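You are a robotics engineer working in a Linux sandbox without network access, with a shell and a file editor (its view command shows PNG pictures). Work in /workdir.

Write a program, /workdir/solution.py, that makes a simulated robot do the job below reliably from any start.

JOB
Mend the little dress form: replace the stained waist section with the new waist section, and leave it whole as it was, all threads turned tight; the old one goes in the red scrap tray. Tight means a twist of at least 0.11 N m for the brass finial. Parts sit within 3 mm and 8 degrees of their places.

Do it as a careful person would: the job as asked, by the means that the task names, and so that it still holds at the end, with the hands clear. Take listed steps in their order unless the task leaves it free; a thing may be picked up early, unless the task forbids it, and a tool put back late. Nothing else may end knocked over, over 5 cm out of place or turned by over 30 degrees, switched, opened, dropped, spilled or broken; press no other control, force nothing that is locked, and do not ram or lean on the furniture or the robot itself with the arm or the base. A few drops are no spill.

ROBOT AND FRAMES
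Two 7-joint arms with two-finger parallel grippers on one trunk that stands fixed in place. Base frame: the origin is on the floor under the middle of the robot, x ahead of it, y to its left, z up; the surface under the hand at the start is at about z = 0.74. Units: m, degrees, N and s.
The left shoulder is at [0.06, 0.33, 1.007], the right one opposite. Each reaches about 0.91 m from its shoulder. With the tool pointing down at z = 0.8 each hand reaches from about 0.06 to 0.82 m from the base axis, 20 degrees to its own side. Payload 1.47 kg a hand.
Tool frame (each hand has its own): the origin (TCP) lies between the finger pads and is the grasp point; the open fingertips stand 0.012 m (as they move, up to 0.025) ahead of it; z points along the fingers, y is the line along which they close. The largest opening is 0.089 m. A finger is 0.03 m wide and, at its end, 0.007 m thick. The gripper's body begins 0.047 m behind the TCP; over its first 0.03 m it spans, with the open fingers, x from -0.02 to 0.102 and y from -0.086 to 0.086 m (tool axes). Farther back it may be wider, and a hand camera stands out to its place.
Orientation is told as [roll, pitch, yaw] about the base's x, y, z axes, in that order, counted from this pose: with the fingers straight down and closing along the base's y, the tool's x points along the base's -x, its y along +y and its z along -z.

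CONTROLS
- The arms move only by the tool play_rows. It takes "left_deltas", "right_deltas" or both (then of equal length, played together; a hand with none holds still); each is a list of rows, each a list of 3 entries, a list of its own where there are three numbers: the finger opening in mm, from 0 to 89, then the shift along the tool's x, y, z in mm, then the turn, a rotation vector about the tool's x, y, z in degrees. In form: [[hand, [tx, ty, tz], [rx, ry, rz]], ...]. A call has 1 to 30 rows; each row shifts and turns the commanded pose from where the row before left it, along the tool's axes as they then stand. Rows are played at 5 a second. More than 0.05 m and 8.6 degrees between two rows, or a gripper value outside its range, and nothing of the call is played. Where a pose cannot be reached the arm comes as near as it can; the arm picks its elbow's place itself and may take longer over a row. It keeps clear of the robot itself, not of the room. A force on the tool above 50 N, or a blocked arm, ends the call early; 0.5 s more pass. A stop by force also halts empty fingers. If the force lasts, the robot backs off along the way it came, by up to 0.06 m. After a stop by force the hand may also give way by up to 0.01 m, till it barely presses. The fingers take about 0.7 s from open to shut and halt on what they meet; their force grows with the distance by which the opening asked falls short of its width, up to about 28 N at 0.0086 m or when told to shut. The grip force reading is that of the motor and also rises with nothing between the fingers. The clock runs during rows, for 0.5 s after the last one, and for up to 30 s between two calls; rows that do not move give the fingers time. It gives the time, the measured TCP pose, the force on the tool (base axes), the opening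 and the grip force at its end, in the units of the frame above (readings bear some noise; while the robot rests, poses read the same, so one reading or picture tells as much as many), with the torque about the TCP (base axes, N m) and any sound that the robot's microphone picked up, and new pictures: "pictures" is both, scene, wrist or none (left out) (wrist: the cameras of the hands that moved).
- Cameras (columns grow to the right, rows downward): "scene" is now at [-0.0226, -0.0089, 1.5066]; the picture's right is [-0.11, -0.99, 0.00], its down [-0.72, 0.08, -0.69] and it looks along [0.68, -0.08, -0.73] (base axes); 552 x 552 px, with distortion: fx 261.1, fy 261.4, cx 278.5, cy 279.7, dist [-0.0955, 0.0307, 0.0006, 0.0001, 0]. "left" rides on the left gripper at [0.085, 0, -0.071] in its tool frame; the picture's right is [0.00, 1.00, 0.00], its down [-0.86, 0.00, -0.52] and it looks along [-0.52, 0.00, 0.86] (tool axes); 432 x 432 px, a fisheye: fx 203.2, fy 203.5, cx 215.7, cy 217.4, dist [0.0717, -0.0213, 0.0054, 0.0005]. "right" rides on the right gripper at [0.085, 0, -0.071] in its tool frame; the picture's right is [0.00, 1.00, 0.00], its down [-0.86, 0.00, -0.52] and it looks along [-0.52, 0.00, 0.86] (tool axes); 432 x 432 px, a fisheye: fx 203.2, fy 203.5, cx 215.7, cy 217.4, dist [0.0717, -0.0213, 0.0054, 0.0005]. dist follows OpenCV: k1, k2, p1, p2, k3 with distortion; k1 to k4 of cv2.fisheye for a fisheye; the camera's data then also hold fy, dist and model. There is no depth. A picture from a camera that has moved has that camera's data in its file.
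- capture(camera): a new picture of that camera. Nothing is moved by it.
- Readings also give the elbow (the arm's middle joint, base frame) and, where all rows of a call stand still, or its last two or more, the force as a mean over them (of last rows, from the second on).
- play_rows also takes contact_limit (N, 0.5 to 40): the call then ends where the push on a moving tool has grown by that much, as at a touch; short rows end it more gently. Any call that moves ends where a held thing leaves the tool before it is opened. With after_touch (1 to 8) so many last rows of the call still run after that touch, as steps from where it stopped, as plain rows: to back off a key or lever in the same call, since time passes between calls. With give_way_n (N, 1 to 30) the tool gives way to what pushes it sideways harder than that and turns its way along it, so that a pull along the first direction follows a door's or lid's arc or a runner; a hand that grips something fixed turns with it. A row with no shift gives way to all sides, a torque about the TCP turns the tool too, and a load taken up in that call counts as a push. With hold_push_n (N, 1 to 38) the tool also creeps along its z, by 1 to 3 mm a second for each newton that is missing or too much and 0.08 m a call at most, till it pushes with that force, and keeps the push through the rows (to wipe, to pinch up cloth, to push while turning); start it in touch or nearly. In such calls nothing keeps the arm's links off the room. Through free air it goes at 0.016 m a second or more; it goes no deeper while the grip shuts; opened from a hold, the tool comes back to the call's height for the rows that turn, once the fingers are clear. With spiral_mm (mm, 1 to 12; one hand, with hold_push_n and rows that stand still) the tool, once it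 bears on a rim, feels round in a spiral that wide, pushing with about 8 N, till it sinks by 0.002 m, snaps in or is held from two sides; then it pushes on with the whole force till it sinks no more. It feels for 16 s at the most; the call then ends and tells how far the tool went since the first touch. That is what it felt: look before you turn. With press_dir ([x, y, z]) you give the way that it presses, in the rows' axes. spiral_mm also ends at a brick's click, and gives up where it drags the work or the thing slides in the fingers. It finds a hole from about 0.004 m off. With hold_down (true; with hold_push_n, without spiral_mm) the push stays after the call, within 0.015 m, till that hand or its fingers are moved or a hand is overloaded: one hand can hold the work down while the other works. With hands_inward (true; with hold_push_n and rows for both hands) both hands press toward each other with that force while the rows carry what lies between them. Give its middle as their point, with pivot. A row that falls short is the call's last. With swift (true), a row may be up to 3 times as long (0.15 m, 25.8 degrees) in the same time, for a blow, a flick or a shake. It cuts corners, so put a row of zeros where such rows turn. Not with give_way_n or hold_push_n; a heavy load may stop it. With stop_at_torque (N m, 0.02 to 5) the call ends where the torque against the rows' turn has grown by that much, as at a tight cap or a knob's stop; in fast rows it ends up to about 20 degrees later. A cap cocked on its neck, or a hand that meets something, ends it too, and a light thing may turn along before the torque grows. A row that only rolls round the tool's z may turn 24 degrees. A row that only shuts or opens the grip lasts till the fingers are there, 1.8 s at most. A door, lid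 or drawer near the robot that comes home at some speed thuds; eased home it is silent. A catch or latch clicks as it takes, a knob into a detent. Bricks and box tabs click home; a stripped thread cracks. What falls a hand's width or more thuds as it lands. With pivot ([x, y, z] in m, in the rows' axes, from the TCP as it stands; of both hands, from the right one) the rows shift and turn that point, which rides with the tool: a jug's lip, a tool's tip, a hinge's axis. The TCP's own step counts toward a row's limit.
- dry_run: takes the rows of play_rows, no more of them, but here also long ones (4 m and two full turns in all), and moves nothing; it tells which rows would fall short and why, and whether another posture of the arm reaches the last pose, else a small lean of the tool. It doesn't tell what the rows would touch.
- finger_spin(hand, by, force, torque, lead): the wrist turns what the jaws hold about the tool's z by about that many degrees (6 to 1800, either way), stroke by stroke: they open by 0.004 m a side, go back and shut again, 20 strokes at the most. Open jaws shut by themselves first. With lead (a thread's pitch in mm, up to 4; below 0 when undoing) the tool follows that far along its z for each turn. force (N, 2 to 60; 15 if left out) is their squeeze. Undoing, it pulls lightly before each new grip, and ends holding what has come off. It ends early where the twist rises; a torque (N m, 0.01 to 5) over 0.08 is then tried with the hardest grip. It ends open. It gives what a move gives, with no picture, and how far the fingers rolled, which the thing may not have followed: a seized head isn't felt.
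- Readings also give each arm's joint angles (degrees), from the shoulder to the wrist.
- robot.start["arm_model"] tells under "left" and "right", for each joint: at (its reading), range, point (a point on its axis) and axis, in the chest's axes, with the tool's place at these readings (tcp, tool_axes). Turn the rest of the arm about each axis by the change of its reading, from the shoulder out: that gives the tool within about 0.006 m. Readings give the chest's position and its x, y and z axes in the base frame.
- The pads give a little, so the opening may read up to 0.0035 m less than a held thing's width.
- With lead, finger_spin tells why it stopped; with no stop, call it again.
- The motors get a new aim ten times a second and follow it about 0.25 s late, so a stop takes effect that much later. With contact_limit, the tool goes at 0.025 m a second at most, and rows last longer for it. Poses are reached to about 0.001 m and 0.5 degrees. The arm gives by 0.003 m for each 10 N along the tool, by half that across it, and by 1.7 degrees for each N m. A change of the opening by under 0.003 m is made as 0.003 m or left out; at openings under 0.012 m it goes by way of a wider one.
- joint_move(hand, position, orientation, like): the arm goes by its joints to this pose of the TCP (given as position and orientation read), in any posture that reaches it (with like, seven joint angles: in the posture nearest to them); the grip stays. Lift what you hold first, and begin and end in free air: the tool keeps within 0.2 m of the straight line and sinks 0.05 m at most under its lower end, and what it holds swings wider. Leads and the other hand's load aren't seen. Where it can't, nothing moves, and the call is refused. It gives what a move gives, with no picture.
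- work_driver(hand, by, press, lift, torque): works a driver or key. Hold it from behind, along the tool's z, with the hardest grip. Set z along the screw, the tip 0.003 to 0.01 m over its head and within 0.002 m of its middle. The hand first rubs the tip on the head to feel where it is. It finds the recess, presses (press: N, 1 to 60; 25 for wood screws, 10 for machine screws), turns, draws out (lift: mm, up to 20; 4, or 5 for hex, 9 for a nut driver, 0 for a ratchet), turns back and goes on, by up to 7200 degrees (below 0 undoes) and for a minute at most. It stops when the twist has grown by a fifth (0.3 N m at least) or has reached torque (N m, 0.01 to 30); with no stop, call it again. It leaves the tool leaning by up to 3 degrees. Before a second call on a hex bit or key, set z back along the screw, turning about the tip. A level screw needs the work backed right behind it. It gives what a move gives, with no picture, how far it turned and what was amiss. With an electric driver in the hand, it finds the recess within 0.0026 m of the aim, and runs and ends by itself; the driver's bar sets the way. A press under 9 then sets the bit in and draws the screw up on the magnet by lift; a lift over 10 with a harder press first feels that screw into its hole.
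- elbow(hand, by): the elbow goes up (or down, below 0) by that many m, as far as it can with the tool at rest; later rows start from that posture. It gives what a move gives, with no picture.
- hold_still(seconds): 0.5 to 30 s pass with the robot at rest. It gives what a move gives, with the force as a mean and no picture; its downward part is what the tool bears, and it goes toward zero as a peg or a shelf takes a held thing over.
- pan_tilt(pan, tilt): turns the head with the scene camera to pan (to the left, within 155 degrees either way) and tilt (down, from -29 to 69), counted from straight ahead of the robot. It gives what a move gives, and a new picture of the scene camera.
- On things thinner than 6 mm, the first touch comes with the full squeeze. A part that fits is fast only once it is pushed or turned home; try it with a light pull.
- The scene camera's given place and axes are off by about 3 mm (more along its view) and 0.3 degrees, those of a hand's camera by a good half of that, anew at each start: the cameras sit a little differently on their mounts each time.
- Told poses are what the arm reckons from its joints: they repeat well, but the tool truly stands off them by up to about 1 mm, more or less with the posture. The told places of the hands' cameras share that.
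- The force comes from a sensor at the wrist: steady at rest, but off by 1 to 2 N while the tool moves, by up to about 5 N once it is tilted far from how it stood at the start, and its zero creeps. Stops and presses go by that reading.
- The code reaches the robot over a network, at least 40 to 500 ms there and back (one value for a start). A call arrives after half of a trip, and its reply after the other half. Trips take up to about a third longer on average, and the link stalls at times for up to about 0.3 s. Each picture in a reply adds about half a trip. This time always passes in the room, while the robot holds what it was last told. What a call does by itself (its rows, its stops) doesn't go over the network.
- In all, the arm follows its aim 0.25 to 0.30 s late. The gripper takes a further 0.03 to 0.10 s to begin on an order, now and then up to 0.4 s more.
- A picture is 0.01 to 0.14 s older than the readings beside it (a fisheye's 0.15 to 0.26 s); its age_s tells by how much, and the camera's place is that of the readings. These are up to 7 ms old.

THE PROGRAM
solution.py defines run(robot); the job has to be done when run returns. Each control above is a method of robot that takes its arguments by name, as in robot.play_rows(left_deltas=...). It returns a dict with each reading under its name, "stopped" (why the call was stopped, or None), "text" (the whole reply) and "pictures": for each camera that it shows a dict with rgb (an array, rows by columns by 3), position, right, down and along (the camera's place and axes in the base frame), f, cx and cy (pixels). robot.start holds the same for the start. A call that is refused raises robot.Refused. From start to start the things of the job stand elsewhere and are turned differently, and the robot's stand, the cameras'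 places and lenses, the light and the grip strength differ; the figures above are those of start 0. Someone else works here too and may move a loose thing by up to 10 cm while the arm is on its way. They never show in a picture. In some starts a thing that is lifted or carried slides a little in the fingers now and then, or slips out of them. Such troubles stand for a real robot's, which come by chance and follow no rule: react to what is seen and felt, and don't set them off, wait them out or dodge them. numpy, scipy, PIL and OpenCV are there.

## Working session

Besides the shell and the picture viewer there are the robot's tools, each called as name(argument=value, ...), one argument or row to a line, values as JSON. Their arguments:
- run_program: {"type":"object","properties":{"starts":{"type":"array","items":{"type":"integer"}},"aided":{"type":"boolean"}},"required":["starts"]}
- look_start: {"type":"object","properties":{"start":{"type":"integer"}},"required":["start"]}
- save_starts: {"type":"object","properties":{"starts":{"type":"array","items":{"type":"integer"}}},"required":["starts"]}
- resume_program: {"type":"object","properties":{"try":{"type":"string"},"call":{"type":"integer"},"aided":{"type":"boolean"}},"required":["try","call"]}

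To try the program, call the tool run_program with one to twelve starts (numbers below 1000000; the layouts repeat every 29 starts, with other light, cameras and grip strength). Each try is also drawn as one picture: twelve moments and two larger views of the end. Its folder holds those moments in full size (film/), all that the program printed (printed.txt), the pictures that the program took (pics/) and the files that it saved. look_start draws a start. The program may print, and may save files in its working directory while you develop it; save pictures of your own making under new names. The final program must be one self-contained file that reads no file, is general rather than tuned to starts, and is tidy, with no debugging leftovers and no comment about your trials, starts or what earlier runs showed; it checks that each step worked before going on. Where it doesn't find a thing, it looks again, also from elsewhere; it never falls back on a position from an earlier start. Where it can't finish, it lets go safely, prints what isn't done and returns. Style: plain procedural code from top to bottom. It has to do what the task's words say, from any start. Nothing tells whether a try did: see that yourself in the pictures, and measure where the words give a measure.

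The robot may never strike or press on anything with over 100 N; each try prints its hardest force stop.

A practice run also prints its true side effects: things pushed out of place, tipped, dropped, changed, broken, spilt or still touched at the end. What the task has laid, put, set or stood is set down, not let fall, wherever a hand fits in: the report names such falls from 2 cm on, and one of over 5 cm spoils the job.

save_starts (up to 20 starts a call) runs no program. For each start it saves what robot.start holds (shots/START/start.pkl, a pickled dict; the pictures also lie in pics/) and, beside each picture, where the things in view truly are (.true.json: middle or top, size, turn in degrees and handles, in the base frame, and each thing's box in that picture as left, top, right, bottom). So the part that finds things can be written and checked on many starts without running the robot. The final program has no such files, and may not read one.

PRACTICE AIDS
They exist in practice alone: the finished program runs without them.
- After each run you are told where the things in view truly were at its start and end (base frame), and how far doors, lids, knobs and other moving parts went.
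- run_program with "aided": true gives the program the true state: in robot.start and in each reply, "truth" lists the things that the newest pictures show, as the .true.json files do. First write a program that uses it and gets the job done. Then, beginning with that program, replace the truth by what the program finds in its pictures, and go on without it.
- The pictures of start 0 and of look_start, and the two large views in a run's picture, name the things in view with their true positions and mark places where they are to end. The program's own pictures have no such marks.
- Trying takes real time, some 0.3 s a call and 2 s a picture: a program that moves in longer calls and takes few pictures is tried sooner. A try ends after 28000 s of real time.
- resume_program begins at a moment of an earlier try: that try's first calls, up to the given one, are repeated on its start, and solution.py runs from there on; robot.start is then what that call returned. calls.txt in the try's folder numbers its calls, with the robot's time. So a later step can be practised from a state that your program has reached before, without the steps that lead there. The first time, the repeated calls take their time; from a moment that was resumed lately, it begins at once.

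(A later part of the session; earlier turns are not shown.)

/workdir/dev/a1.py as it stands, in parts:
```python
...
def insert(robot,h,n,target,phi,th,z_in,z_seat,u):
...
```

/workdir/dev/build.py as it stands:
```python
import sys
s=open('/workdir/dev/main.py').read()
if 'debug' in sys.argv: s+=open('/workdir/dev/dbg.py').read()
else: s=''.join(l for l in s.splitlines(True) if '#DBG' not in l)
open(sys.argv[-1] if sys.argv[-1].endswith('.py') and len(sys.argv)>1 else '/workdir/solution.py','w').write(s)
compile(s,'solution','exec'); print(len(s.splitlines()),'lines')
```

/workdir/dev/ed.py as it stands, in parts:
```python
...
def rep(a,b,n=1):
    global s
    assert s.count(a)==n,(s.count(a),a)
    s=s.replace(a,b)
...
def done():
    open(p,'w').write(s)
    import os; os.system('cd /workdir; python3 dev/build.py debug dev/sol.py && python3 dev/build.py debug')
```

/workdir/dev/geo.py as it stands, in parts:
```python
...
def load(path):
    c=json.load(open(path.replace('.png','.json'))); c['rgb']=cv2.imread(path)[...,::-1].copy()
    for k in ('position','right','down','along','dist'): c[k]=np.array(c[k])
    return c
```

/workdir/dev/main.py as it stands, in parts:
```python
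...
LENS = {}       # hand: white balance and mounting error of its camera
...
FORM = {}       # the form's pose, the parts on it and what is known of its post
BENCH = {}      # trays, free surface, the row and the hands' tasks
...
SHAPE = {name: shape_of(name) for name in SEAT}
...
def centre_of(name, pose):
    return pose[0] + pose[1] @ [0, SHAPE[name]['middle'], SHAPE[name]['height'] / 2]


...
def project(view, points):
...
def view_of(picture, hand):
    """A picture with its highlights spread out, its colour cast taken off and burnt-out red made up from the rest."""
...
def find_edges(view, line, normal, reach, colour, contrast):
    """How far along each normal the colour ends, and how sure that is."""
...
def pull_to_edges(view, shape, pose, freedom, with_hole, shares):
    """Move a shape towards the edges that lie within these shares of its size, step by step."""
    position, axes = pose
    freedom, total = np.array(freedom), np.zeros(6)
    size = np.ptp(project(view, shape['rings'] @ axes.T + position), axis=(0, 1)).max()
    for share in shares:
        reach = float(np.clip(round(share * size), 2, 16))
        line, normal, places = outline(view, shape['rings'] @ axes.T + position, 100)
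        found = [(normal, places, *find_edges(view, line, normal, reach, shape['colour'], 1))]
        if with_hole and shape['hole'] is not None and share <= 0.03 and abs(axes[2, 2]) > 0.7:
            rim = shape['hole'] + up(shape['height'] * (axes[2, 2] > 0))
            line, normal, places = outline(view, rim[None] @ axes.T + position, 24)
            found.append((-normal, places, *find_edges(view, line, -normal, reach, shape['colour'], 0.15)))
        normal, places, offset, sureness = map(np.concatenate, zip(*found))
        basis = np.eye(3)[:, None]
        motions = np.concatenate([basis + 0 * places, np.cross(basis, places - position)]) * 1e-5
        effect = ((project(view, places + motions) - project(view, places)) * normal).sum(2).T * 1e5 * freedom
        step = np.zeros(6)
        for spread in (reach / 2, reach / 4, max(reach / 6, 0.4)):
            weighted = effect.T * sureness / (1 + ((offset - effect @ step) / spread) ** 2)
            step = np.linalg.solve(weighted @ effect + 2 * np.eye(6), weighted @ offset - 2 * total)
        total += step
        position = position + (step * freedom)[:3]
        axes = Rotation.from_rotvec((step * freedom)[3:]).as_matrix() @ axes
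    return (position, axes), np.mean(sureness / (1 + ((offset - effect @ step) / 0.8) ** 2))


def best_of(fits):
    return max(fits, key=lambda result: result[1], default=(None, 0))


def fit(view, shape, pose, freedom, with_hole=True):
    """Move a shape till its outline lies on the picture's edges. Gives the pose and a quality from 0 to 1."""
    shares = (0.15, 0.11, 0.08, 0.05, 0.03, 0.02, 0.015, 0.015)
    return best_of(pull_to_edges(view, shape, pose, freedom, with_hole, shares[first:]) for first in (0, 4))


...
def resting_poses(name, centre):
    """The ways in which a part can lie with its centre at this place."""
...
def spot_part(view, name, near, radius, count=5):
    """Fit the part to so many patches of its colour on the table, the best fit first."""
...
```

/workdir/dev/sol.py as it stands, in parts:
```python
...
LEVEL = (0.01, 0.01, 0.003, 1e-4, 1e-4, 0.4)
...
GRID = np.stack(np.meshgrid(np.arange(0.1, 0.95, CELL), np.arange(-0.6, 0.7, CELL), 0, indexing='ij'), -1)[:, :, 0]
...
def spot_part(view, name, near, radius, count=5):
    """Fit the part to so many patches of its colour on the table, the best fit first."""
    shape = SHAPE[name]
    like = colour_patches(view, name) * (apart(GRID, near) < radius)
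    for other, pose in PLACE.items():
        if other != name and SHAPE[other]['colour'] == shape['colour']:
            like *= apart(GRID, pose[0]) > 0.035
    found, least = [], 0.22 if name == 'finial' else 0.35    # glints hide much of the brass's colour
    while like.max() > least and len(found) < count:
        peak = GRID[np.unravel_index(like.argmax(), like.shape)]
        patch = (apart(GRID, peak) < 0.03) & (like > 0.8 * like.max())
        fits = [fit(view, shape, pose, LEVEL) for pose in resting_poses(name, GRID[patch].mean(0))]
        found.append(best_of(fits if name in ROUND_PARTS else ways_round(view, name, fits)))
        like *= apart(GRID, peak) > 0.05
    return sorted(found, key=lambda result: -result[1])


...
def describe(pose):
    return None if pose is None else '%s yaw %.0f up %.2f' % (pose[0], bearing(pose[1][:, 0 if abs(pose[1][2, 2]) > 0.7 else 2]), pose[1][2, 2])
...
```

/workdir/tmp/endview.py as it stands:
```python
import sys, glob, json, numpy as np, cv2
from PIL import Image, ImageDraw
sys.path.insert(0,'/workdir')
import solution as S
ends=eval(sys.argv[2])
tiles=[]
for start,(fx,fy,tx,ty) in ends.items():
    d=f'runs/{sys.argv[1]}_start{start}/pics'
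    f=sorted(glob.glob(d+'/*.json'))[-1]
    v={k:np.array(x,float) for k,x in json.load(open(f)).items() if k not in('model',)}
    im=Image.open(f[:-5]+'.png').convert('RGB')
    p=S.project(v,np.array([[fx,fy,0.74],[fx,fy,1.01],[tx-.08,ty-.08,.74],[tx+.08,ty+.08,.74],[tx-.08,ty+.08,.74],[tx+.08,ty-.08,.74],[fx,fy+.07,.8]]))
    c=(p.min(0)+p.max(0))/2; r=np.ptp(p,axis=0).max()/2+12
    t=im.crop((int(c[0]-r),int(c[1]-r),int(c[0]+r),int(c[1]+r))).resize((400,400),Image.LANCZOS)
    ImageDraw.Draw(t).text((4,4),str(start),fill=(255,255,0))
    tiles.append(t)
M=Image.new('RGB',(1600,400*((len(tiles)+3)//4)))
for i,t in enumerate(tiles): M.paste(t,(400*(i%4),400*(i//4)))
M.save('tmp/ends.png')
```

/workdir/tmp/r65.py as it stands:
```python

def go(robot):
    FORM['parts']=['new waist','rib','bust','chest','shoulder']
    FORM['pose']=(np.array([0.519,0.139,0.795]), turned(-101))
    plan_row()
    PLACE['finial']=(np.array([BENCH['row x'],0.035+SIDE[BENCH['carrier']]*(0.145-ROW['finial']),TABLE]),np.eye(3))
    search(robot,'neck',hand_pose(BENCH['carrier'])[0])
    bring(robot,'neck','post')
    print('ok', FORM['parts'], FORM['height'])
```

View /workdir/tmp/m.png

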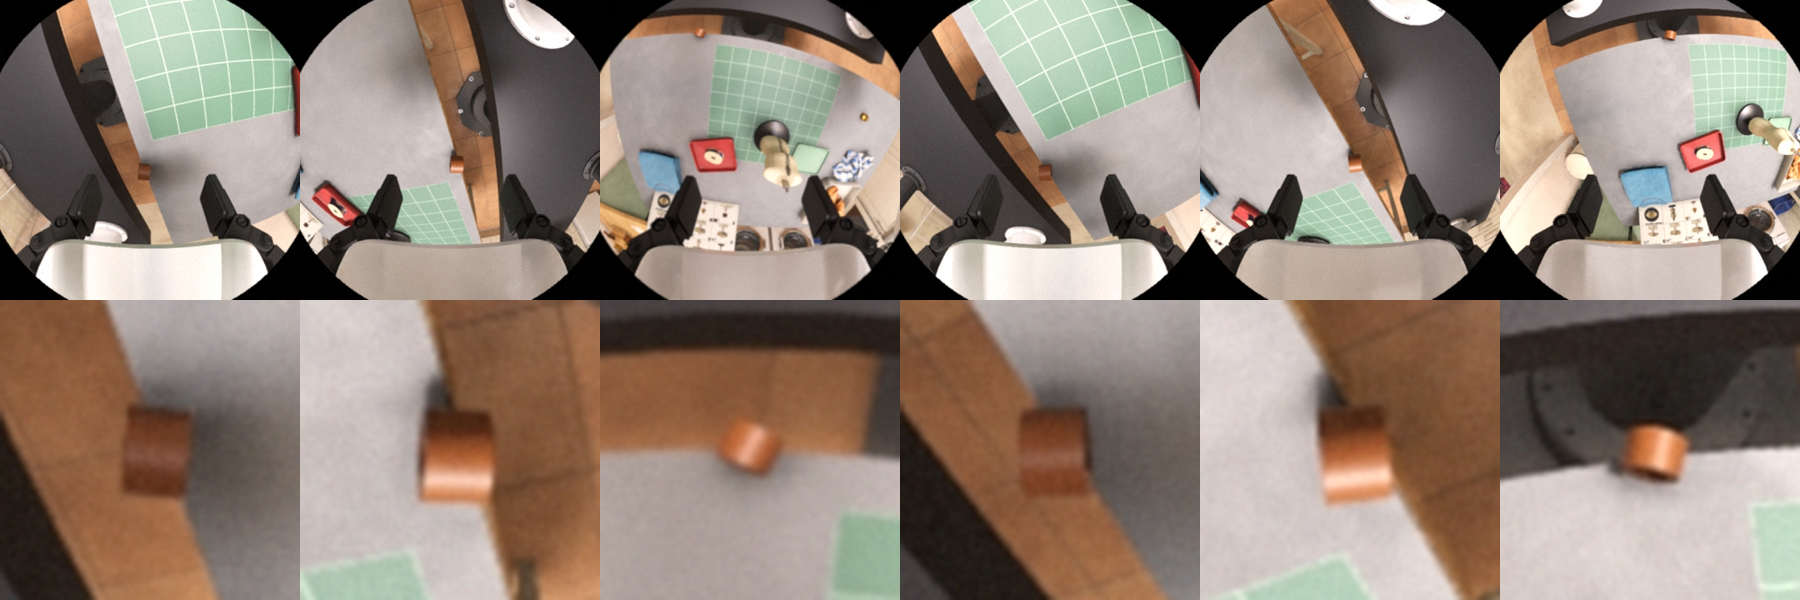

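```bash
cd /workdir && cat dev/ed.py && cp dev/main.py dev/main_091.py && cat > dev/e200.py <<'E'
import ed; from ed import *
rep("""    size = np.ptp(project(view, shape['rings'] @ axes.T + position), axis=(0, 1)).max()
""","""    size = np.ptp(project(view, shape['rings'] @ axes.T + position), axis=(0, 1)).max()
    contrast = 1 if position[0] > BENCH['edge'] + 0.04 else 0.15    # the floor may have the colour of a part
""")
rep("*find_edges(view, line, normal, reach, shape['colour'], 1))]","*find_edges(view, line, normal, reach, shape['colour'], contrast))]")
done()
E
cd dev && python3 -B e200.py && cd .. && cat > tmp/o5.py <<'E'
import sys,pickle,numpy as np
sys.dont_write_bytecode=True
sys.path.insert(0,'/workdir/dev'); import sol as S
S.say=lambda *a,**k: None
L=pickle.load(open('/workdir/runs/091_start4065/log.pkl','rb'))
S.BENCH.update(L['bench']); print(S.BENCH['edge'])
true=np.array([.243,-.117,.754])
for e in L['log']:
    if e['pics']:
        h=e['hand']; S.LENS.update(e['lens']); S.FORM.update(e['form'])
        v=S.view_of(e['pics'][h],h)
        if np.linalg.norm(v['position']-true)<0.65 and 0<S.project(v,true).min() and S.project(v,true).max()<432:
            b=S.best_of(S.spot_part(v,'neck',true,0.06))
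            d=S.best_of(S.fit(v,S.SHAPE['neck'],p,S.LEVEL) for p in S.resting_poses('neck',true))
            print(round(e['now']['t']),h,S.describe(b[0]),round(b[1],2),b[0] and ((S.centre_of('neck',b[0])-true)*1000).round(1),'| direct',S.describe(d[0]),round(d[1],2))
E
python3 tmp/o5.py
```

```text
p='/workdir/dev/main.py'; s=open(p).read()
def rep(a,b,n=1):
    global s
    assert s.count(a)==n,(s.count(a),a)
    s=s.replace(a,b)
def between(a,b,new):
    global s
    assert s.count(a)==1,(s.count(a),a)
    i=s.index(a); j=s.index(b,i); s=s[:i]+new+s[j:]
def done():
    open(p,'w').write(s)
    import os; os.system('cd /workdir; python3 dev/build.py debug dev/sol.py && python3 dev/build.py debug')
1597 lines
1597 lines
0.2420000000000001
702 left [ 0.2539 -0.113   0.7538] yaw 165 up -0.00 0.51 [ 1.2  6.6 -0.2] | direct [ 0.2509 -0.1234  0.7545] yaw 163 up -0.00 0.67
711 right [ 0.253  -0.1063  0.7543] yaw -113 up 0.00 0.44 [6.  1.5 0.3] | direct [ 0.2342 -0.1149  0.7528] yaw -22 up 0.00 0.89
718 right [ 0.257  -0.1204  0.7544] yaw 163 up -0.00 0.4 [ 4.5 -0.5  0.4] | direct [ 0.2518 -0.1195  0.7545] yaw 160 up -0.00 0.83
756 left [ 0.2546 -0.1119  0.7537] yaw 153 up 0.00 0.54 [ 2.7  9.6 -0.3] | direct [ 0.2318 -0.1134  0.7535] yaw -24 up -0.00 0.71
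774 right [ 0.2436 -0.1244  0.7542] yaw 61 up -0.00 0.37 [5.5 1.3 0.2] | direct [ 0.2345 -0.1144  0.7527] yaw -24 up -0.00 0.8
781 right [ 0.248  -0.1118  0.7402] yaw -93 up 1.00 0.32 [ 5.   5.2 -3.8] | direct [ 0.2332 -0.1114  0.7531] yaw -20 up 0.00 0.83
792 right [ 0.2543 -0.1194  0.7536] yaw 159 up 0.00 0.86 [ 2.   1.2 -0.4] | direct [ 0.2544 -0.1191  0.7534] yaw 160 up 0.00 0.86
809 right [ 0.2445 -0.1246  0.7543] yaw 63 up 0.00 0.39 [6.  1.3 0.3] | direct [ 0.253  -0.1225  0.7529] yaw 156 up 0.00 0.88
816 right [ 0.2447 -0.1162  0.7401] yaw -87 up 1.00 0.38 [ 1.7  0.8 -3.9] | direct [ 0.2518 -0.119   0.7543] yaw 161 up -0.00 0.82
871 right [ 0.2347 -0.1117  0.7538] yaw -20 up -0.00 0.75 [ 1.   1.9 -0.2] | direct [ 0.2346 -0.1118  0.7536] yaw -20 up -0.00 0.75
```

```bash
cd /workdir && cat > dev/e201.py <<'E'
import ed; from ed import *
rep("""        fits = [fit(view, shape, pose, LEVEL) for pose in resting_poses(name, GRID[patch].mean(0))]
""","""        centres = [GRID[patch].mean(0)]
        if centres[0][0] < BENCH['edge'] + 0.03:    # the part may jut out over the table's edge
            centres.append(centres[0] - [0.01, 0, 0])
        fits = [fit(view, shape, pose, LEVEL) for centre in centres for pose in resting_poses(name, centre)]
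""")
done()
E
cd dev && python3 -B e201.py && cd .. && python3 tmp/o5.py | cut -d'|' -f1; echo without contrast; sed -i "s/    contrast = 1 if position\[0\] > BENCH.*/    contrast = 1/" dev/sol.py;  python3 tmp/o5.py; python3 dev/build.py debug dev/sol.py
```

```text
1600 lines
1600 lines
0.2420000000000001
702 left [ 0.2345 -0.1084  0.7537] yaw -13 up 0.00 0.53 [ 1.2  6.3 -0.3] 
711 right [ 0.2527 -0.1222  0.753 ] yaw 158 up -0.00 0.88 [ 0.5 -1.4 -1. ] 
718 right [ 0.2519 -0.1192  0.7544] yaw 161 up -0.00 0.84 [-0.5  1.1  0.4] 
756 left [ 0.2318 -0.1134  0.7535] yaw -24 up -0.00 0.71 [-2.1 -0.4 -0.5] 
774 right [ 0.2345 -0.1147  0.7526] yaw -23 up -0.00 0.8 [ 0.7 -1.7 -1.4] 
781 right [ 0.2519 -0.1182  0.753 ] yaw 160 up -0.00 0.84 [-0.5  2.2 -1. ] 
792 right [ 0.2543 -0.1194  0.7536] yaw 159 up 0.00 0.86 [ 2.   1.2 -0.4] 
809 right [ 0.2532 -0.1223  0.7532] yaw 157 up 0.00 0.88 [ 1.  -1.3 -0.8] 
816 right [ 0.2328 -0.1125  0.7542] yaw -18 up 0.00 0.82 [-0.7  1.4  0.2] 
871 right [ 0.2347 -0.1117  0.7538] yaw -20 up -0.00 0.75 [ 1.   1.9 -0.2] 
without contrast
0.2420000000000001
702 left [ 0.2308 -0.1098  0.7542] yaw -42 up -0.00 0.45 [-4.8  0.4  0.2] | direct [ 0.2314 -0.1188  0.7538] yaw -15 up 0.00 0.6
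711 right [ 0.2342 -0.1145  0.7533] yaw -22 up 0.00 0.74 [ 0.5 -1.3 -0.7] | direct [ 0.2527 -0.1223  0.753 ] yaw 158 up -0.00 0.74
718 right [ 0.2331 -0.112   0.7539] yaw -20 up 0.00 0.75 [-0.5  1.5 -0.1] | direct [ 0.2332 -0.112   0.7539] yaw -20 up 0.00 0.75
756 left [ 0.2317 -0.1135  0.7538] yaw -24 up -0.00 0.59 [-2.2 -0.5 -0.2] | direct [ 0.2499 -0.1217  0.7537] yaw 156 up 0.00 0.59
774 right [ 0.2345 -0.1145  0.7531] yaw -23 up -0.00 0.59 [ 0.7 -1.4 -0.9] | direct [ 0.2528 -0.1224  0.7531] yaw 156 up 0.00 0.59
781 right [ 0.2328 -0.1117  0.7535] yaw -20 up 0.00 0.79 [-0.7  1.9 -0.5] | direct [ 0.2519 -0.1184  0.7532] yaw 160 up -0.00 0.79
792 right [ 0.2356 -0.1124  0.7536] yaw -20 up -0.00 0.79 [ 1.9  1.2 -0.4] | direct [ 0.2356 -0.1122  0.7535] yaw -21 up -0.00 0.78
809 right [ 0.2349 -0.1143  0.7536] yaw -23 up -0.00 0.71 [ 1.1 -1.2 -0.4] | direct [ 0.2349 -0.1144  0.7535] yaw -23 up -0.00 0.71
816 right [ 0.2519 -0.1188  0.7542] yaw 161 up -0.00 0.75 [-0.6  1.4  0.2] | direct [ 0.233  -0.1123  0.7542] yaw -19 up 0.00 0.75
871 right [ 0.2533 -0.1187  0.7538] yaw 160 up 0.00 0.68 [ 0.9  1.8 -0.2] | direct [ 0.2345 -0.1118  0.7538] yaw -20 up -0.00 0.68
1600 lines
```

```bash
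cd /workdir && cat > dev/e202.py <<'E'
import ed; from ed import *
rep("""    contrast = 1 if position[0] > BENCH['edge'] + 0.04 else 0.15    # the floor may have the colour of a part
""","")
rep("*find_edges(view, line, normal, reach, shape['colour'], contrast))]","*find_edges(view, line, normal, reach, shape['colour'], 1))]")
done()
E
cd dev && python3 -B e202.py && cd .. && diff dev/main_091.py dev/main.py; python3 dev/res2.py tmp/r65.py 090_start4065
```

```text
1599 lines
1599 lines
362c362,365
<         fits = [fit(view, shape, pose, LEVEL) for pose in resting_poses(name, GRID[patch].mean(0))]
---
>         centres = [GRID[patch].mean(0)]
>         if centres[0][0] < BENCH['edge'] + 0.03:    # the part may jut out over the table's edge
>             centres.append(centres[0] - [0.01, 0, 0])
>         fits = [fit(view, shape, pose, LEVEL) for centre in centres for pose in resting_poses(name, centre)]
```

resume_program(
  try="090_start4065",
  call=400,
  aided=true,
)

```text
start 4065: the program ran to its end; ended at 762 s after 43 calls; force stops 0; side effects: none; picture: runs/092_start4065/film.png
truly, at the start (base frame, m): dress form foot middle [0.519, 0.14, 0.86], turned -101.0 degrees; seat section middle [0.522, 0.139, 0.806], turned -101.0 degrees; hip section middle [0.522, 0.139, 0.828], turned -101.0 degrees; new waist section middle [0.582, 0.3, 0.755], turned -91.0 degrees; rib section middle [0.517, 0.14, 0.872], turned -101.0 degrees; bust section middle [0.515, 0.141, 0.894], turned -101.0 degrees; chest section middle [0.516, 0.14, 0.916], turned -101.0 degrees; shoulder section middle [0.52, 0.14, 0.938], turned -101.0 degrees; neck block middle [0.52, 0.14, 0.959], turned -101.0 degrees; brass finial middle [0.519,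 0.14, 0.986], turned -101.0 degrees; stained waist section middle [0.52, 0.14, 0.85], turned -101.0 degrees; red scrap tray top [0.618, -0.043, 0.744], turned -76.0 degrees
truly, at the end (base frame, m): dress form foot middle [0.519, 0.139, 0.86], turned -102.0 degrees; seat section middle [0.522, 0.139, 0.806], turned -101.0 degrees; hip section middle [0.521, 0.139, 0.828], turned -101.0 degrees; new waist section middle [0.52, 0.139, 0.85], turned -101.0 degrees; rib section middle [0.517, 0.14, 0.872], turned -100.0 degrees; bust section middle [0.515, 0.14, 0.894], turned -101.0 degrees; chest section middle [0.516, 0.14, 0.916], turned -102.0 degrees; shoulder section middle [0.52, 0.139, 0.938], turned -101.0 degrees; neck block middle [0.519, 0.139, 0.959], turned -162.0 degrees; brass finial middle [0.368, 0.455, 0.757], turned -59.0 degrees; stained waist section middle [0.62, -0.042, 0.755], turned -109.0 degrees; red scrap tray top [0.619, -0.043, 0.744], turned -76.0 degrees; red scrap tray middle [0.619, -0.043, 0.752], turned -76.0 degrees; green spares tray middle [0.581, 0.3, 0.746], turned -91.0 degrees
ok ['new waist', 'rib', 'bust', 'chest', 'shoulder', 'neck'] 0.949
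```

```bash
cd /workdir && cut -c1-200 runs/092_start4065/log.txt | head -40; cp dev/main.py dev/main_093.py && python3 dev/build.py && grep -c -E 'DBG|say\(|record\(|truth|open\(|pickle' solution.py; awk 'length>120' solution.py; cp solution.py tmp/final_093.py; md5sum solution.py; python3 -m pyflakes solution.py 2>&1 | head
```

```text
692 row right left 0.369
701 search neck [('[ 0.2473 -0.1227  0.7546] yaw 146 up -0.00', (0.52), (0.0)), ('[0.7556 0.5137 0.7544] yaw 119 up -0.00', (0.55), 0.3), ('[0.827  0.4339 0.7548] yaw -162 up 0.00', (0.49), 0.3), ('[0
710 inspect neck [ 0.253  -0.122   0.7538] yaw 158 up 0.00 q0.51 -1 | err [ 0.8 -1.2 -0.2] true yaw -113.0 tilt 92
710 ---- neck post
715 take neck right (([ 0.229 , -0.1122,  0.7701]), (157.73640770750035), -30) 60
716 follow neck [ 0.2552 -0.1197  0.7538] yaw 160 up -0.00 q0.71 | err [ 2.8  0.8 -0.2] true yaw -113.0 tilt 92
721 follow neck [ 0.2537 -0.1188  0.7547] yaw 161 up -0.00 q0.73 | err [1.3 1.5 0.7] true yaw -113.0 tilt 92
722 grip neck r[ 0.229  -0.1118  0.7687] 158/-30 F[0.0, -0.9, -0.1] M[0.13, 0.01, 0.04] g28.0
731 down neck -1.4 r[0.366  0.3709 0.7662] 90/60 F[0.3, 2.2, -0.5] M[-0.04, 0.05, 0.05] g28.0
735 follow neck [0.3676 0.3842 0.7404] yaw 91 up 1.00 q0.74 | err [1.6 1.2 0.4] true yaw -135.0 tilt 0
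737 take neck right (([0.3676, 0.3742, 0.7665]), (90.0), 60) None
738 follow neck [0.3674 0.3843 0.7401] yaw 94 up 1.00 q0.79 | err [1.4 1.3 0.1] true yaw -135.0 tilt 0
742 follow neck [0.3675 0.3842 0.7402] yaw 94 up 1.00 q0.71 | err [1.5 1.2 0.2] true yaw -135.0 tilt 0
743 grip neck r[0.368  0.3734 0.7671] 90/60 F[0.6, 2.3, -1.2] M[-0.01, 0.06, 0.06] g28.0
749 form [0.5204 0.1393 0.795 ] -101.5 q0.78 | err [1.4 0.3] true yaw -102.0 tilt 0
749 held neck moved [ 1.9 -0.6  0. ] lean 0.7 q0.74 | err [ 1.6  0.5 -0.1] true yaw -147.0 tilt 0
752 held neck moved [ 0.1 -0.   0. ] lean 7.0 q0.66 | err [1.6 0.1 0.2] true yaw -162.0 tilt 0
753 above neck | err [1.4 0.3] true yaw -102.0 tilt 0 r[0.5148 0.13   1.0121] 64/60 F[0.8, 1.0, -1.3] M[0.08, 0.03, 0.02] g28.0
756 slide neck -0.4 r[0.5147 0.1301 0.9756] 64/60 F[0.4, 1.0, -0.8] M[0.05, -0.03, -0.04] g28.0
762 form [0.5209 0.1397 0.795 ] -102.2 q0.61 | err [1.9 0.7] true yaw -102.0 tilt 0
762 on post neck {0.949: (0.77), 0.967: (0.37), 0.981: (0.1)}
762 END
1515 lines
0
a548621e1be8e04bfecdbc607f81b33f  solution.py
python3.13: No module named pyflakes
```

run_program(
  starts=[4072,4073,4074,4075,4076,4077,4078,4079,4080,4081,4082,4083],
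)

```text
start 4072: the program ran to its end; ended at 848 s after 520 calls; force stops 0; side effects: none; picture: runs/093_start4072/film.png
truly, at the start (base frame, m): dress form foot middle [0.646, 0.121, 0.86], turned -52.0 degrees; seat section middle [0.648, 0.123, 0.806], turned -53.0 degrees; hip section middle [0.648, 0.123, 0.828], turned -53.0 degrees; new waist section middle [0.539, 0.312, 0.755], turned -84.0 degrees; rib section middle [0.644, 0.12, 0.872], turned -53.0 degrees; bust section middle [0.642, 0.119, 0.894], turned -53.0 degrees; chest section middle [0.643, 0.119, 0.916], turned -53.0 degrees; shoulder section middle [0.646, 0.122, 0.938], turned -53.0 degrees; neck block middle [0.646, 0.121, 0.959], turned -53.0 degrees; brass finial middle [0.646, 0.121, 0.986], turned -52.0 degrees; stained waist section middle [0.646, 0.122, 0.85], turned -53.0 degrees; red scrap tray top [0.571, -0.056, 0.744], turned -90.0 degrees; green spares tray middle [0.539, 0.312, 0.746], turned -84.0 degrees
truly, at the end (base frame, m): dress form foot middle [0.646, 0.122, 0.86], turned -51.0 degrees; seat section middle [0.648, 0.123, 0.806], turned -52.0 degrees; hip section middle [0.648, 0.123, 0.828], turned -51.0 degrees; new waist section middle [0.646, 0.122, 0.85], turned -52.0 degrees; rib section middle [0.644, 0.12, 0.872], turned -52.0 degrees; bust section middle [0.643, 0.119, 0.894], turned -52.0 degrees; chest section middle [0.644, 0.12, 0.916], turned -51.0 degrees; shoulder section middle [0.647, 0.123, 0.938], turned -51.0 degrees; neck block middle [0.647, 0.122, 0.959], turned -49.0 degrees; brass finial middle [0.646, 0.122, 0.986], turned -45.0 degrees; stained waist section middle [0.572, -0.055, 0.755], turned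 -31.0 degrees; red scrap tray top [0.571, -0.056, 0.744], turned -90.0 degrees
The dress form is mended; its finial bore a twist of 0.30 N m.

start 4073: the program ran to its end; ended at 866 s after 499 calls; force stops 0; side effects: none; picture: runs/093_start4073/film.png
truly, at the start (base frame, m): dress form foot middle [0.499, 0.154, 0.86], turned -87.0 degrees; seat section middle [0.502, 0.154, 0.806], turned -87.0 degrees; hip section middle [0.502, 0.154, 0.828], turned -87.0 degrees; new waist section middle [0.538, 0.352, 0.755], turned -106.0 degrees; rib section middle [0.497, 0.153, 0.872], turned -87.0 degrees; bust section middle [0.495, 0.153, 0.894], turned -87.0 degrees; chest section middle [0.496, 0.153, 0.916], turned -87.0 degrees; shoulder section middle [0.5, 0.153, 0.938], turned -87.0 degrees; neck block middle [0.499, 0.153, 0.959], turned -87.0 degrees; brass finial middle [0.499, 0.154, 0.986], turned -87.0 degrees; stained waist section middle [0.5, 0.154, 0.85], turned -87.0 degrees; red scrap tray top [0.534, -0.012, 0.744], turned -89.0 degrees; red scrap tray middle [0.534, -0.012, 0.752], turned -89.0 degrees; green spares tray middle [0.537, 0.352, 0.746], turned -106.0 degrees
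truly, at the end (base frame, m): dress form foot middle [0.499, 0.158, 0.86], turned -85.0 degrees; seat section middle [0.501, 0.158, 0.806], turned -84.0 degrees; hip section middle [0.502, 0.158, 0.828], turned -84.0 degrees; new waist section middle [0.499, 0.158, 0.85], turned -84.0 degrees; rib section middle [0.497, 0.158, 0.872], turned -86.0 degrees; bust section middle [0.495, 0.158, 0.894], turned -86.0 degrees; chest section middle [0.495, 0.158, 0.916], turned -86.0 degrees; shoulder section middle [0.5, 0.158, 0.938], turned -85.0 degrees; neck block middle [0.499, 0.158, 0.959], turned -85.0 degrees; brass finial middle [0.499, 0.158, 0.986], turned -89.0 degrees; stained waist section middle [0.535, -0.011, 0.755], turned -16.0 degrees; red scrap tray top [0.534, -0.013, 0.744], turned -89.0 degrees
The dress form is mended; its finial bore a twist of 0.26 N m.

start 4074: the program ran to its end; ended at 1001 s after 511 calls; force stops 0; side effects: none; picture: runs/093_start4074/film.png
truly, at the start (base frame, m): dress form foot middle [0.602, 0.111, 0.86], turned -68.0 degrees; seat section middle [0.604, 0.112, 0.806], turned -68.0 degrees; hip section middle [0.604, 0.112, 0.828], turned -68.0 degrees; new waist section middle [0.54, 0.283, 0.755], turned -83.0 degrees; rib section middle [0.599, 0.11, 0.872], turned -69.0 degrees; bust section middle [0.598, 0.109, 0.894], turned -69.0 degrees; chest section middle [0.599, 0.11, 0.916], turned -69.0 degrees; shoulder section middle [0.603, 0.111, 0.938], turned -69.0 degrees; neck block middle [0.602, 0.111, 0.959], turned -68.0 degrees; brass finial middle [0.602, 0.111, 0.986], turned -68.0 degrees; stained waist section middle [0.602, 0.111, 0.85], turned -69.0 degrees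; red scrap tray top [0.55, -0.065, 0.744], turned -90.0 degrees
truly, at the end (base frame, m): dress form foot middle [0.602, 0.112, 0.86], turned -69.0 degrees; seat section middle [0.604, 0.113, 0.806], turned -68.0 degrees; hip section middle [0.604, 0.113, 0.828], turned -69.0 degrees; new waist section middle [0.602, 0.112, 0.85], turned -68.0 degrees; rib section middle [0.599, 0.111, 0.872], turned -69.0 degrees; bust section middle [0.597, 0.111, 0.894], turned -70.0 degrees; chest section middle [0.598, 0.111, 0.916], turned -69.0 degrees; shoulder section middle [0.602, 0.113, 0.938], turned -68.0 degrees; neck block middle [0.602, 0.113, 0.959], turned -68.0 degrees; brass finial middle [0.602, 0.112, 0.986], turned -66.0 degrees; stained waist section middle [0.551, -0.063, 0.755], turned -30.0 degrees; red scrap tray top [0.55, -0.065, 0.744], turned -90.0 degrees
The dress form is mended; its finial bore a twist of 0.31 N m.

start 4075: the program ran to its end; ended at 1143 s after 609 calls; force stops 0; side effects: none; picture: runs/093_start4075/film.png
truly, at the start (base frame, m): dress form foot middle [0.72, 0.172, 0.86], turned -112.0 degrees; seat section middle [0.722, 0.171, 0.806], turned -112.0 degrees; hip section middle [0.722, 0.172, 0.828], turned -112.0 degrees; new waist section middle [0.588, 0.337, 0.755], turned -90.0 degrees; rib section middle [0.717, 0.173, 0.872], turned -112.0 degrees; bust section middle [0.716, 0.174, 0.894], turned -112.0 degrees; chest section middle [0.717, 0.174, 0.916], turned -112.0 degrees; shoulder section middle [0.72, 0.172, 0.938], turned -112.0 degrees; neck block middle [0.72, 0.172, 0.959], turned -112.0 degrees; brass finial middle [0.72, 0.172, 0.986], turned -112.0 degrees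; stained waist section middle [0.72, 0.172, 0.85], turned -112.0 degrees; red scrap tray top [0.525, 0.049, 0.744], turned -108.0 degrees
truly, at the end (base frame, m): dress form foot middle [0.719, 0.173, 0.86], turned -107.0 degrees; seat section middle [0.721, 0.173, 0.806], turned -108.0 degrees; hip section middle [0.721, 0.173, 0.828], turned -108.0 degrees; new waist section middle [0.719, 0.173, 0.85], turned -108.0 degrees; rib section middle [0.716, 0.174, 0.872], turned -107.0 degrees; bust section middle [0.714, 0.175, 0.894], turned -107.0 degrees; chest section middle [0.715, 0.174, 0.916], turned -107.0 degrees; shoulder section middle [0.719, 0.173, 0.938], turned -107.0 degrees; neck block middle [0.719, 0.173, 0.959], turned -110.0 degrees; brass finial middle [0.719, 0.173, 0.986], turned -63.0 degrees; stained waist section middle [0.52, 0.047, 0.755], turned -109.0 degrees; red scrap tray top [0.525, 0.05, 0.744], turned -108.0 degrees
The dress form is mended; its finial bore a twist of 0.23 N m.

start 4076: the program ran to its end; ended at 824 s after 483 calls; force stops 0; side effects: none; picture: runs/093_start4076/film.png
truly, at the start (base frame, m): dress form foot middle [0.637, 0.109, 0.86], turned -89.0 degrees; seat section middle [0.64, 0.109, 0.806], turned -89.0 degrees; hip section middle [0.64, 0.109, 0.828], turned -89.0 degrees; new waist section middle [0.538, 0.27, 0.755], turned -86.0 degrees; rib section middle [0.635, 0.109, 0.872], turned -89.0 degrees; bust section middle [0.633, 0.109, 0.894], turned -89.0 degrees; chest section middle [0.634, 0.109, 0.916], turned -89.0 degrees; shoulder section middle [0.638, 0.109, 0.938], turned -89.0 degrees; neck block middle [0.637, 0.109, 0.959], turned -89.0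 degrees; brass finial middle [0.637, 0.109, 0.986], turned -89.0 degrees; stained waist section middle [0.638, 0.109, 0.85], turned -89.0 degrees; red scrap tray top [0.549, -0.049, 0.744], turned -93.0 degrees
truly, at the end (base frame, m): dress form foot middle [0.637, 0.111, 0.86], turned -88.0 degrees; seat section middle [0.639, 0.111, 0.806], turned -89.0 degrees; hip section middle [0.639, 0.111, 0.828], turned -89.0 degrees; new waist section middle [0.638, 0.111, 0.85], turned -89.0 degrees; rib section middle [0.635, 0.111, 0.872], turned -89.0 degrees; bust section middle [0.633, 0.11, 0.894], turned -89.0 degrees; chest section middle [0.634, 0.111, 0.916], turned -88.0 degrees; shoulder section middle [0.638, 0.11, 0.938], turned -88.0 degrees; neck block middle [0.637, 0.11, 0.959], turned -87.0 degrees; brass finial middle [0.637, 0.111, 0.986], turned -89.0 degrees; stained waist section middle [0.551, -0.05, 0.755], turned -30.0 degrees; red scrap tray top [0.55, -0.049, 0.744], turned -93.0 degrees
The dress form is mended; its finial bore a twist of 0.33 N m.

start 4077: the program ran to its end; ended at 999 s after 548 calls; force stops 0; side effects: none; picture: runs/093_start4077/film.png
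truly, at the start (base frame, m): dress form foot middle [0.662, 0.176, 0.86], turned -80.0 degrees; seat section middle [0.664, 0.177, 0.806], turned -80.0 degrees; hip section middle [0.664, 0.177, 0.828], turned -80.0 degrees; new waist section middle [0.533, 0.365, 0.755], turned -91.0 degrees; rib section middle [0.659, 0.176, 0.872], turned -80.0 degrees; bust section middle [0.657, 0.175, 0.894], turned -80.0 degrees; chest section middle [0.658, 0.175, 0.916], turned -80.0 degrees; shoulder section middle [0.662, 0.176, 0.938], turned -80.0 degrees; neck block middle [0.662, 0.176, 0.959], turned -80.0 degrees; brass finial middle [0.662, 0.176, 0.986], turned -80.0 degrees; stained waist section middle [0.662, 0.176, 0.85], turned -80.0 degrees; red scrap tray top [0.499, 0.026, 0.744], turned -79.0 degrees; green spares tray middle [0.533, 0.365, 0.746], turned -91.0 degrees
truly, at the end (base frame, m): dress form foot middle [0.668, 0.183, 0.86], turned -81.0 degrees; seat section middle [0.67, 0.183, 0.806], turned -83.0 degrees; hip section middle [0.67, 0.183, 0.828], turned -83.0 degrees; new waist section middle [0.668, 0.183, 0.85], turned -81.0 degrees; rib section middle [0.665, 0.183, 0.872], turned -81.0 degrees; bust section middle [0.663, 0.182, 0.894], turned -81.0 degrees; chest section middle [0.664, 0.182, 0.916], turned -81.0 degrees; shoulder section middle [0.668, 0.183, 0.938], turned -81.0 degrees; neck block middle [0.667, 0.183, 0.959], turned -82.0 degrees; brass finial middle [0.668, 0.183, 0.986], turned -77.0 degrees; stained waist section middle [0.499, 0.025, 0.755], turned -45.0 degrees; red scrap tray top [0.5, 0.026, 0.744], turned -79.0 degrees
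The dress form is mended; its finial bore a twist of 0.28 N m.

start 4078: the program ran to its end; ended at 876 s after 505 calls; force stops 0; side effects: none; picture: runs/093_start4078/film.png
truly, at the start (base frame, m): dress form foot middle [0.62, 0.17, 0.86], turned -129.0 degrees; seat section middle [0.622, 0.168, 0.806], turned -129.0 degrees; hip section middle [0.622, 0.168, 0.828], turned -129.0 degrees; new waist section middle [0.593, 0.346, 0.755], turned -86.0 degrees; rib section middle [0.618, 0.171, 0.872], turned -129.0 degrees; bust section middle [0.617, 0.173, 0.894], turned -129.0 degrees; chest section middle [0.617, 0.172, 0.916], turned -129.0 degrees; shoulder section middle [0.621, 0.169, 0.938], turned -129.0 degrees; neck block middle [0.62, 0.17, 0.959], turned -129.0 degrees; brass finial middle [0.62, 0.17, 0.986], turned -129.0 degrees; stained waist section middle [0.621, 0.17, 0.85], turned -129.0 degrees; red scrap tray top [0.584, -0.012, 0.744], turned -92.0 degrees
truly, at the end (base frame, m): dress form foot middle [0.621, 0.17, 0.86], turned -128.0 degrees; seat section middle [0.623, 0.168, 0.806], turned -128.0 degrees; hip section middle [0.623, 0.168, 0.828], turned -128.0 degrees; new waist section middle [0.622, 0.169, 0.85], turned -128.0 degrees; rib section middle [0.619, 0.171, 0.872], turned -128.0 degrees; bust section middle [0.617, 0.173, 0.894], turned -128.0 degrees; chest section middle [0.618, 0.172, 0.916], turned -127.0 degrees; shoulder section middle [0.622, 0.169, 0.938], turned -128.0 degrees; neck block middle [0.621, 0.169, 0.959], turned -126.0 degrees; brass finial middle [0.621, 0.17, 0.986], turned -120.0 degrees; stained waist section middle [0.576, -0.014, 0.755], turned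 -94.0 degrees; red scrap tray top [0.585, -0.011, 0.744], turned -92.0 degrees
The dress form is mended; its finial bore a twist of 0.24 N m.

start 4079: the program ran to its end; ended at 999 s after 511 calls; force stops 0; side effects: none; picture: runs/093_start4079/film.png
truly, at the start (base frame, m): dress form foot middle [0.661, 0.148, 0.86], turned -103.0 degrees; seat section middle [0.663, 0.148, 0.806], turned -103.0 degrees; hip section middle [0.663, 0.148, 0.828], turned -103.0 degrees; new waist section middle [0.652, 0.34, 0.755], turned -58.0 degrees; rib section middle [0.658, 0.149, 0.872], turned -103.0 degrees; bust section middle [0.656, 0.149, 0.894], turned -103.0 degrees; chest section middle [0.658, 0.149, 0.916], turned -103.0 degrees; shoulder section middle [0.662, 0.148, 0.938], turned -103.0 degrees; neck block middle [0.661, 0.148, 0.959], turned -103.0 degrees; brass finial middle [0.661, 0.148, 0.986], turned -103.0 degrees; stained waist section middle [0.661, 0.148, 0.85], turned -103.0 degrees; red scrap tray top [0.65, -0.015, 0.744], turned -90.0 degrees
truly, at the end (base frame, m): dress form foot middle [0.66, 0.149, 0.86], turned -102.0 degrees; seat section middle [0.663, 0.148, 0.806], turned -102.0 degrees; hip section middle [0.663, 0.148, 0.828], turned -102.0 degrees; new waist section middle [0.66, 0.148, 0.85], turned -102.0 degrees; rib section middle [0.657, 0.149, 0.872], turned -103.0 degrees; bust section middle [0.655, 0.15, 0.894], turned -102.0 degrees; chest section middle [0.656, 0.149, 0.916], turned -101.0 degrees; shoulder section middle [0.661, 0.148, 0.938], turned -103.0 degrees; neck block middle [0.66, 0.149, 0.959], turned -103.0 degrees; brass finial middle [0.66, 0.149, 0.986],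 turned -86.0 degrees; stained waist section middle [0.648, -0.017, 0.755], turned -111.0 degrees; red scrap tray top [0.65, -0.014, 0.744], turned -90.0 degrees
The dress form is mended; its finial bore a twist of 0.20 N m.

start 4080: the program ran to its end; ended at 987 s after 500 calls; force stops 0; side effects: none; picture: runs/093_start4080/film.png
truly, at the start (base frame, m): dress form foot middle [0.677, 0.121, 0.86], turned -53.0 degrees; seat section middle [0.679, 0.122, 0.806], turned -53.0 degrees; hip section middle [0.679, 0.122, 0.828], turned -53.0 degrees; new waist section middle [0.661, 0.308, 0.755], turned -82.0 degrees; rib section middle [0.675, 0.119, 0.872], turned -53.0 degrees; bust section middle [0.674, 0.118, 0.894], turned -53.0 degrees; chest section middle [0.675, 0.119, 0.916], turned -53.0 degrees; shoulder section middle [0.678, 0.121, 0.938], turned -53.0 degrees; neck block middle [0.678, 0.121, 0.959], turned -53.0 degrees; brass finial middle [0.677, 0.121, 0.986], turned -53.0 degrees; stained waist section middle [0.678, 0.121, 0.85], turned -53.0 degrees; red scrap tray top [0.601, -0.064, 0.744], turned -85.0 degrees
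truly, at the end (base frame, m): dress form foot middle [0.677, 0.12, 0.86], turned -52.0 degrees; seat section middle [0.679, 0.122, 0.806], turned -52.0 degrees; hip section middle [0.679, 0.122, 0.828], turned -52.0 degrees; new waist section middle [0.678, 0.12, 0.85], turned -52.0 degrees; rib section middle [0.675, 0.119, 0.872], turned -52.0 degrees; bust section middle [0.674, 0.117, 0.894], turned -53.0 degrees; chest section middle [0.675, 0.118, 0.916], turned -52.0 degrees; shoulder section middle [0.678, 0.121, 0.938], turned -52.0 degrees; neck block middle [0.677, 0.121, 0.959], turned -49.0 degrees; brass finial middle [0.677, 0.12, 0.986], turned -59.0 degrees; stained waist section middle [0.602, -0.062, 0.755], turned -30.0 degrees; red scrap tray top [0.601, -0.064, 0.744], turned -85.0 degrees
The dress form is mended; its finial bore a twist of 0.23 N m.

start 4081: the program ran to its end; ended at 869 s after 513 calls; force stops 0; side effects: none; picture: runs/093_start4081/film.png
truly, at the start (base frame, m): dress form foot middle [0.515, 0.076, 0.86], turned -74.0 degrees; seat section middle [0.517, 0.077, 0.806], turned -74.0 degrees; hip section middle [0.517, 0.077, 0.828], turned -74.0 degrees; new waist section middle [0.533, 0.246, 0.755], turned -92.0 degrees; rib section middle [0.512, 0.075, 0.872], turned -74.0 degrees; bust section middle [0.51, 0.075, 0.894], turned -74.0 degrees; chest section middle [0.511, 0.075, 0.916], turned -74.0 degrees; shoulder section middle [0.515, 0.076, 0.938], turned -74.0 degrees; neck block middle [0.515, 0.076, 0.959], turned -74.0 degrees; brass finial middle [0.515, 0.076, 0.986], turned -74.0 degrees; stained waist section middle [0.515, 0.076, 0.85], turned -74.0 degrees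; red scrap tray top [0.484, -0.113, 0.744], turned -77.0 degrees
truly, at the end (base frame, m): dress form foot middle [0.515, 0.079, 0.86], turned -72.0 degrees; seat section middle [0.517, 0.08, 0.806], turned -73.0 degrees; hip section middle [0.517, 0.08, 0.828], turned -73.0 degrees; new waist section middle [0.515, 0.079, 0.85], turned -73.0 degrees; rib section middle [0.512, 0.079, 0.872], turned -72.0 degrees; bust section middle [0.51, 0.078, 0.894], turned -73.0 degrees; chest section middle [0.511, 0.078, 0.916], turned -71.0 degrees; shoulder section middle [0.515, 0.079, 0.938], turned -72.0 degrees; neck block middle [0.515, 0.079, 0.959], turned -72.0 degrees; brass finial middle [0.515, 0.079, 0.986], turned -62.0 degrees; stained waist section middle [0.483, -0.11, 0.755], turned -15.0 degrees; red scrap tray top [0.484, -0.113, 0.744], turned -77.0 degrees
The dress form is mended; its finial bore a twist of 0.19 N m.

start 4082: the program ran to its end; ended at 824 s after 515 calls; force stops 0; side effects: none; picture: runs/093_start4082/film.png
truly, at the start (base frame, m): dress form foot middle [0.587, 0.051, 0.86], turned -86.0 degrees; seat section middle [0.589, 0.051, 0.806], turned -86.0 degrees; hip section middle [0.589, 0.051, 0.828], turned -86.0 degrees; new waist section middle [0.57, 0.219, 0.755], turned -65.0 degrees; rib section middle [0.584, 0.05, 0.872], turned -86.0 degrees; bust section middle [0.582, 0.05, 0.894], turned -86.0 degrees; chest section middle [0.583, 0.05, 0.916], turned -86.0 degrees; shoulder section middle [0.587, 0.051, 0.938], turned -86.0 degrees; neck block middle [0.587, 0.051, 0.959], turned -86.0 degrees; brass finial middle [0.587, 0.051, 0.986], turned -86.0 degrees; stained waist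 section middle [0.587, 0.051, 0.85], turned -86.0 degrees; red scrap tray top [0.55, -0.115, 0.744], turned -90.0 degrees
truly, at the end (base frame, m): dress form foot middle [0.587, 0.05, 0.86], turned -85.0 degrees; seat section middle [0.589, 0.05, 0.806], turned -85.0 degrees; hip section middle [0.589, 0.05, 0.828], turned -85.0 degrees; new waist section middle [0.587, 0.05, 0.85], turned -84.0 degrees; rib section middle [0.584, 0.05, 0.872], turned -84.0 degrees; bust section middle [0.582, 0.05, 0.894], turned -83.0 degrees; chest section middle [0.583, 0.05, 0.916], turned -82.0 degrees; shoulder section middle [0.587, 0.051, 0.938], turned -83.0 degrees; neck block middle [0.588, 0.05, 0.959], turned -80.0 degrees; brass finial middle [0.587, 0.05, 0.986], turned -73.0 degrees; stained waist section middle [0.551, -0.114, 0.755], turned -30.0 degrees; red scrap tray top [0.55, -0.115, 0.744], turned -90.0 degrees
The dress form is mended; its finial bore a twist of 0.25 N m.

start 4083: the program ran to its end; ended at 848 s after 514 calls; force stops 0; side effects: none; picture: runs/093_start4083/film.png
truly, at the start (base frame, m): dress form foot middle [0.476, -0.019, 0.86], turned -63.0 degrees; seat section middle [0.478, -0.018, 0.806], turned -63.0 degrees; hip section middle [0.478, -0.018, 0.828], turned -63.0 degrees; new waist section middle [0.529, 0.159, 0.755], turned -92.0 degrees; rib section middle [0.474, -0.02, 0.872], turned -63.0 degrees; bust section middle [0.472, -0.021, 0.894], turned -63.0 degrees; chest section middle [0.473, -0.021, 0.916], turned -63.0 degrees; shoulder section middle [0.477, -0.019, 0.938], turned -63.0 degrees; neck block middle [0.477, -0.019, 0.959], turned -63.0 degrees; brass finial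 middle [0.476, -0.019, 0.986], turned -63.0 degrees; stained waist section middle [0.477, -0.019, 0.85], turned -63.0 degrees; red scrap tray top [0.513, -0.206, 0.744], turned -96.0 degrees; green spares tray middle [0.529, 0.159, 0.746], turned -92.0 degrees
truly, at the end (base frame, m): dress form foot middle [0.476, -0.019, 0.86], turned -63.0 degrees; seat section middle [0.478, -0.018, 0.806], turned -63.0 degrees; hip section middle [0.478, -0.018, 0.828], turned -63.0 degrees; new waist section middle [0.477, -0.019, 0.85], turned -63.0 degrees; rib section middle [0.474, -0.02, 0.872], turned -62.0 degrees; bust section middle [0.472, -0.021, 0.894], turned -63.0 degrees; chest section middle [0.473, -0.021, 0.916], turned -63.0 degrees; shoulder section middle [0.477, -0.019, 0.938], turned -63.0 degrees; neck block middle [0.476, -0.019, 0.959], turned -62.0 degrees; brass finial middle [0.476, -0.019, 0.986], turned -55.0 degrees; stained waist section middle [0.514, -0.205, 0.755], turned -30.0 degrees; red scrap tray top [0.513, -0.206, 0.744], turned -96.0 degrees
The dress form is mended; its finial bore a twist of 0.21 N m.
```

```bash
cd /workdir && cat tmp/seq.py; python3 -B tmp/seq.py 093; python3 -B tmp/endview.py 093 "{4072:(.646,.122,.571,-.056),4073:(.499,.158,.534,-.013),4074:(.602,.112,.55,-.065),4075:(.719,.173,.525,.05),4076:(.637,.111,.55,-.049),4077:(.668,.183,.5,.026),4078:(.621,.17,.585,-.011),4079:(.66,.149,.65,-.014),4080:(.677,.12,.601,-.064),4081:(.515,.079,.484,-.113),4082:(.587,.05,.55,-.115),4083:(.476,-.019,.513,-.206)}"; md5sum solution.py
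```

```text
import sys, glob, json, numpy as np
for d in sorted(sum((glob.glob('runs/'+a+'_start*') for a in sys.argv[1:]),[])):
    fs=sorted(glob.glob(d+'/pics/*.json'))[3:]
    out=[]
    for f in fs:
        v=json.load(open(f)); p=v['position']; a=v['along']
        out.append((int(f.split('/')[-1][:3]),p,a))
    high=[n for n,p,a in out if abs(p[2]-1.16)<0.006]
    print(d,len(fs),'pictures; overviews at',high)
runs/093_start4072 89 pictures; overviews at [164, 249, 327, 570]
runs/093_start4073 87 pictures; overviews at [156, 237, 425, 548]
runs/093_start4074 84 pictures; overviews at [114, 138, 207, 563]
runs/093_start4075 81 pictures; overviews at [196, 262, 662]
runs/093_start4076 79 pictures; overviews at [135, 224, 244, 533]
runs/093_start4077 90 pictures; overviews at [136, 158, 247, 595, 600]
runs/093_start4078 84 pictures; overviews at [139, 163, 187, 554]
runs/093_start4079 87 pictures; overviews at [134, 180, 202, 225, 248, 563]
runs/093_start4080 85 pictures; overviews at [184, 204, 554]
runs/093_start4081 88 pictures; overviews at [153, 219, 431, 563]
runs/093_start4082 87 pictures; overviews at [223, 362, 563]
runs/093_start4083 89 pictures; overviews at [166, 210, 326, 562]
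a548621e1be8e04bfecdbc607f81b33f  solution.py
```

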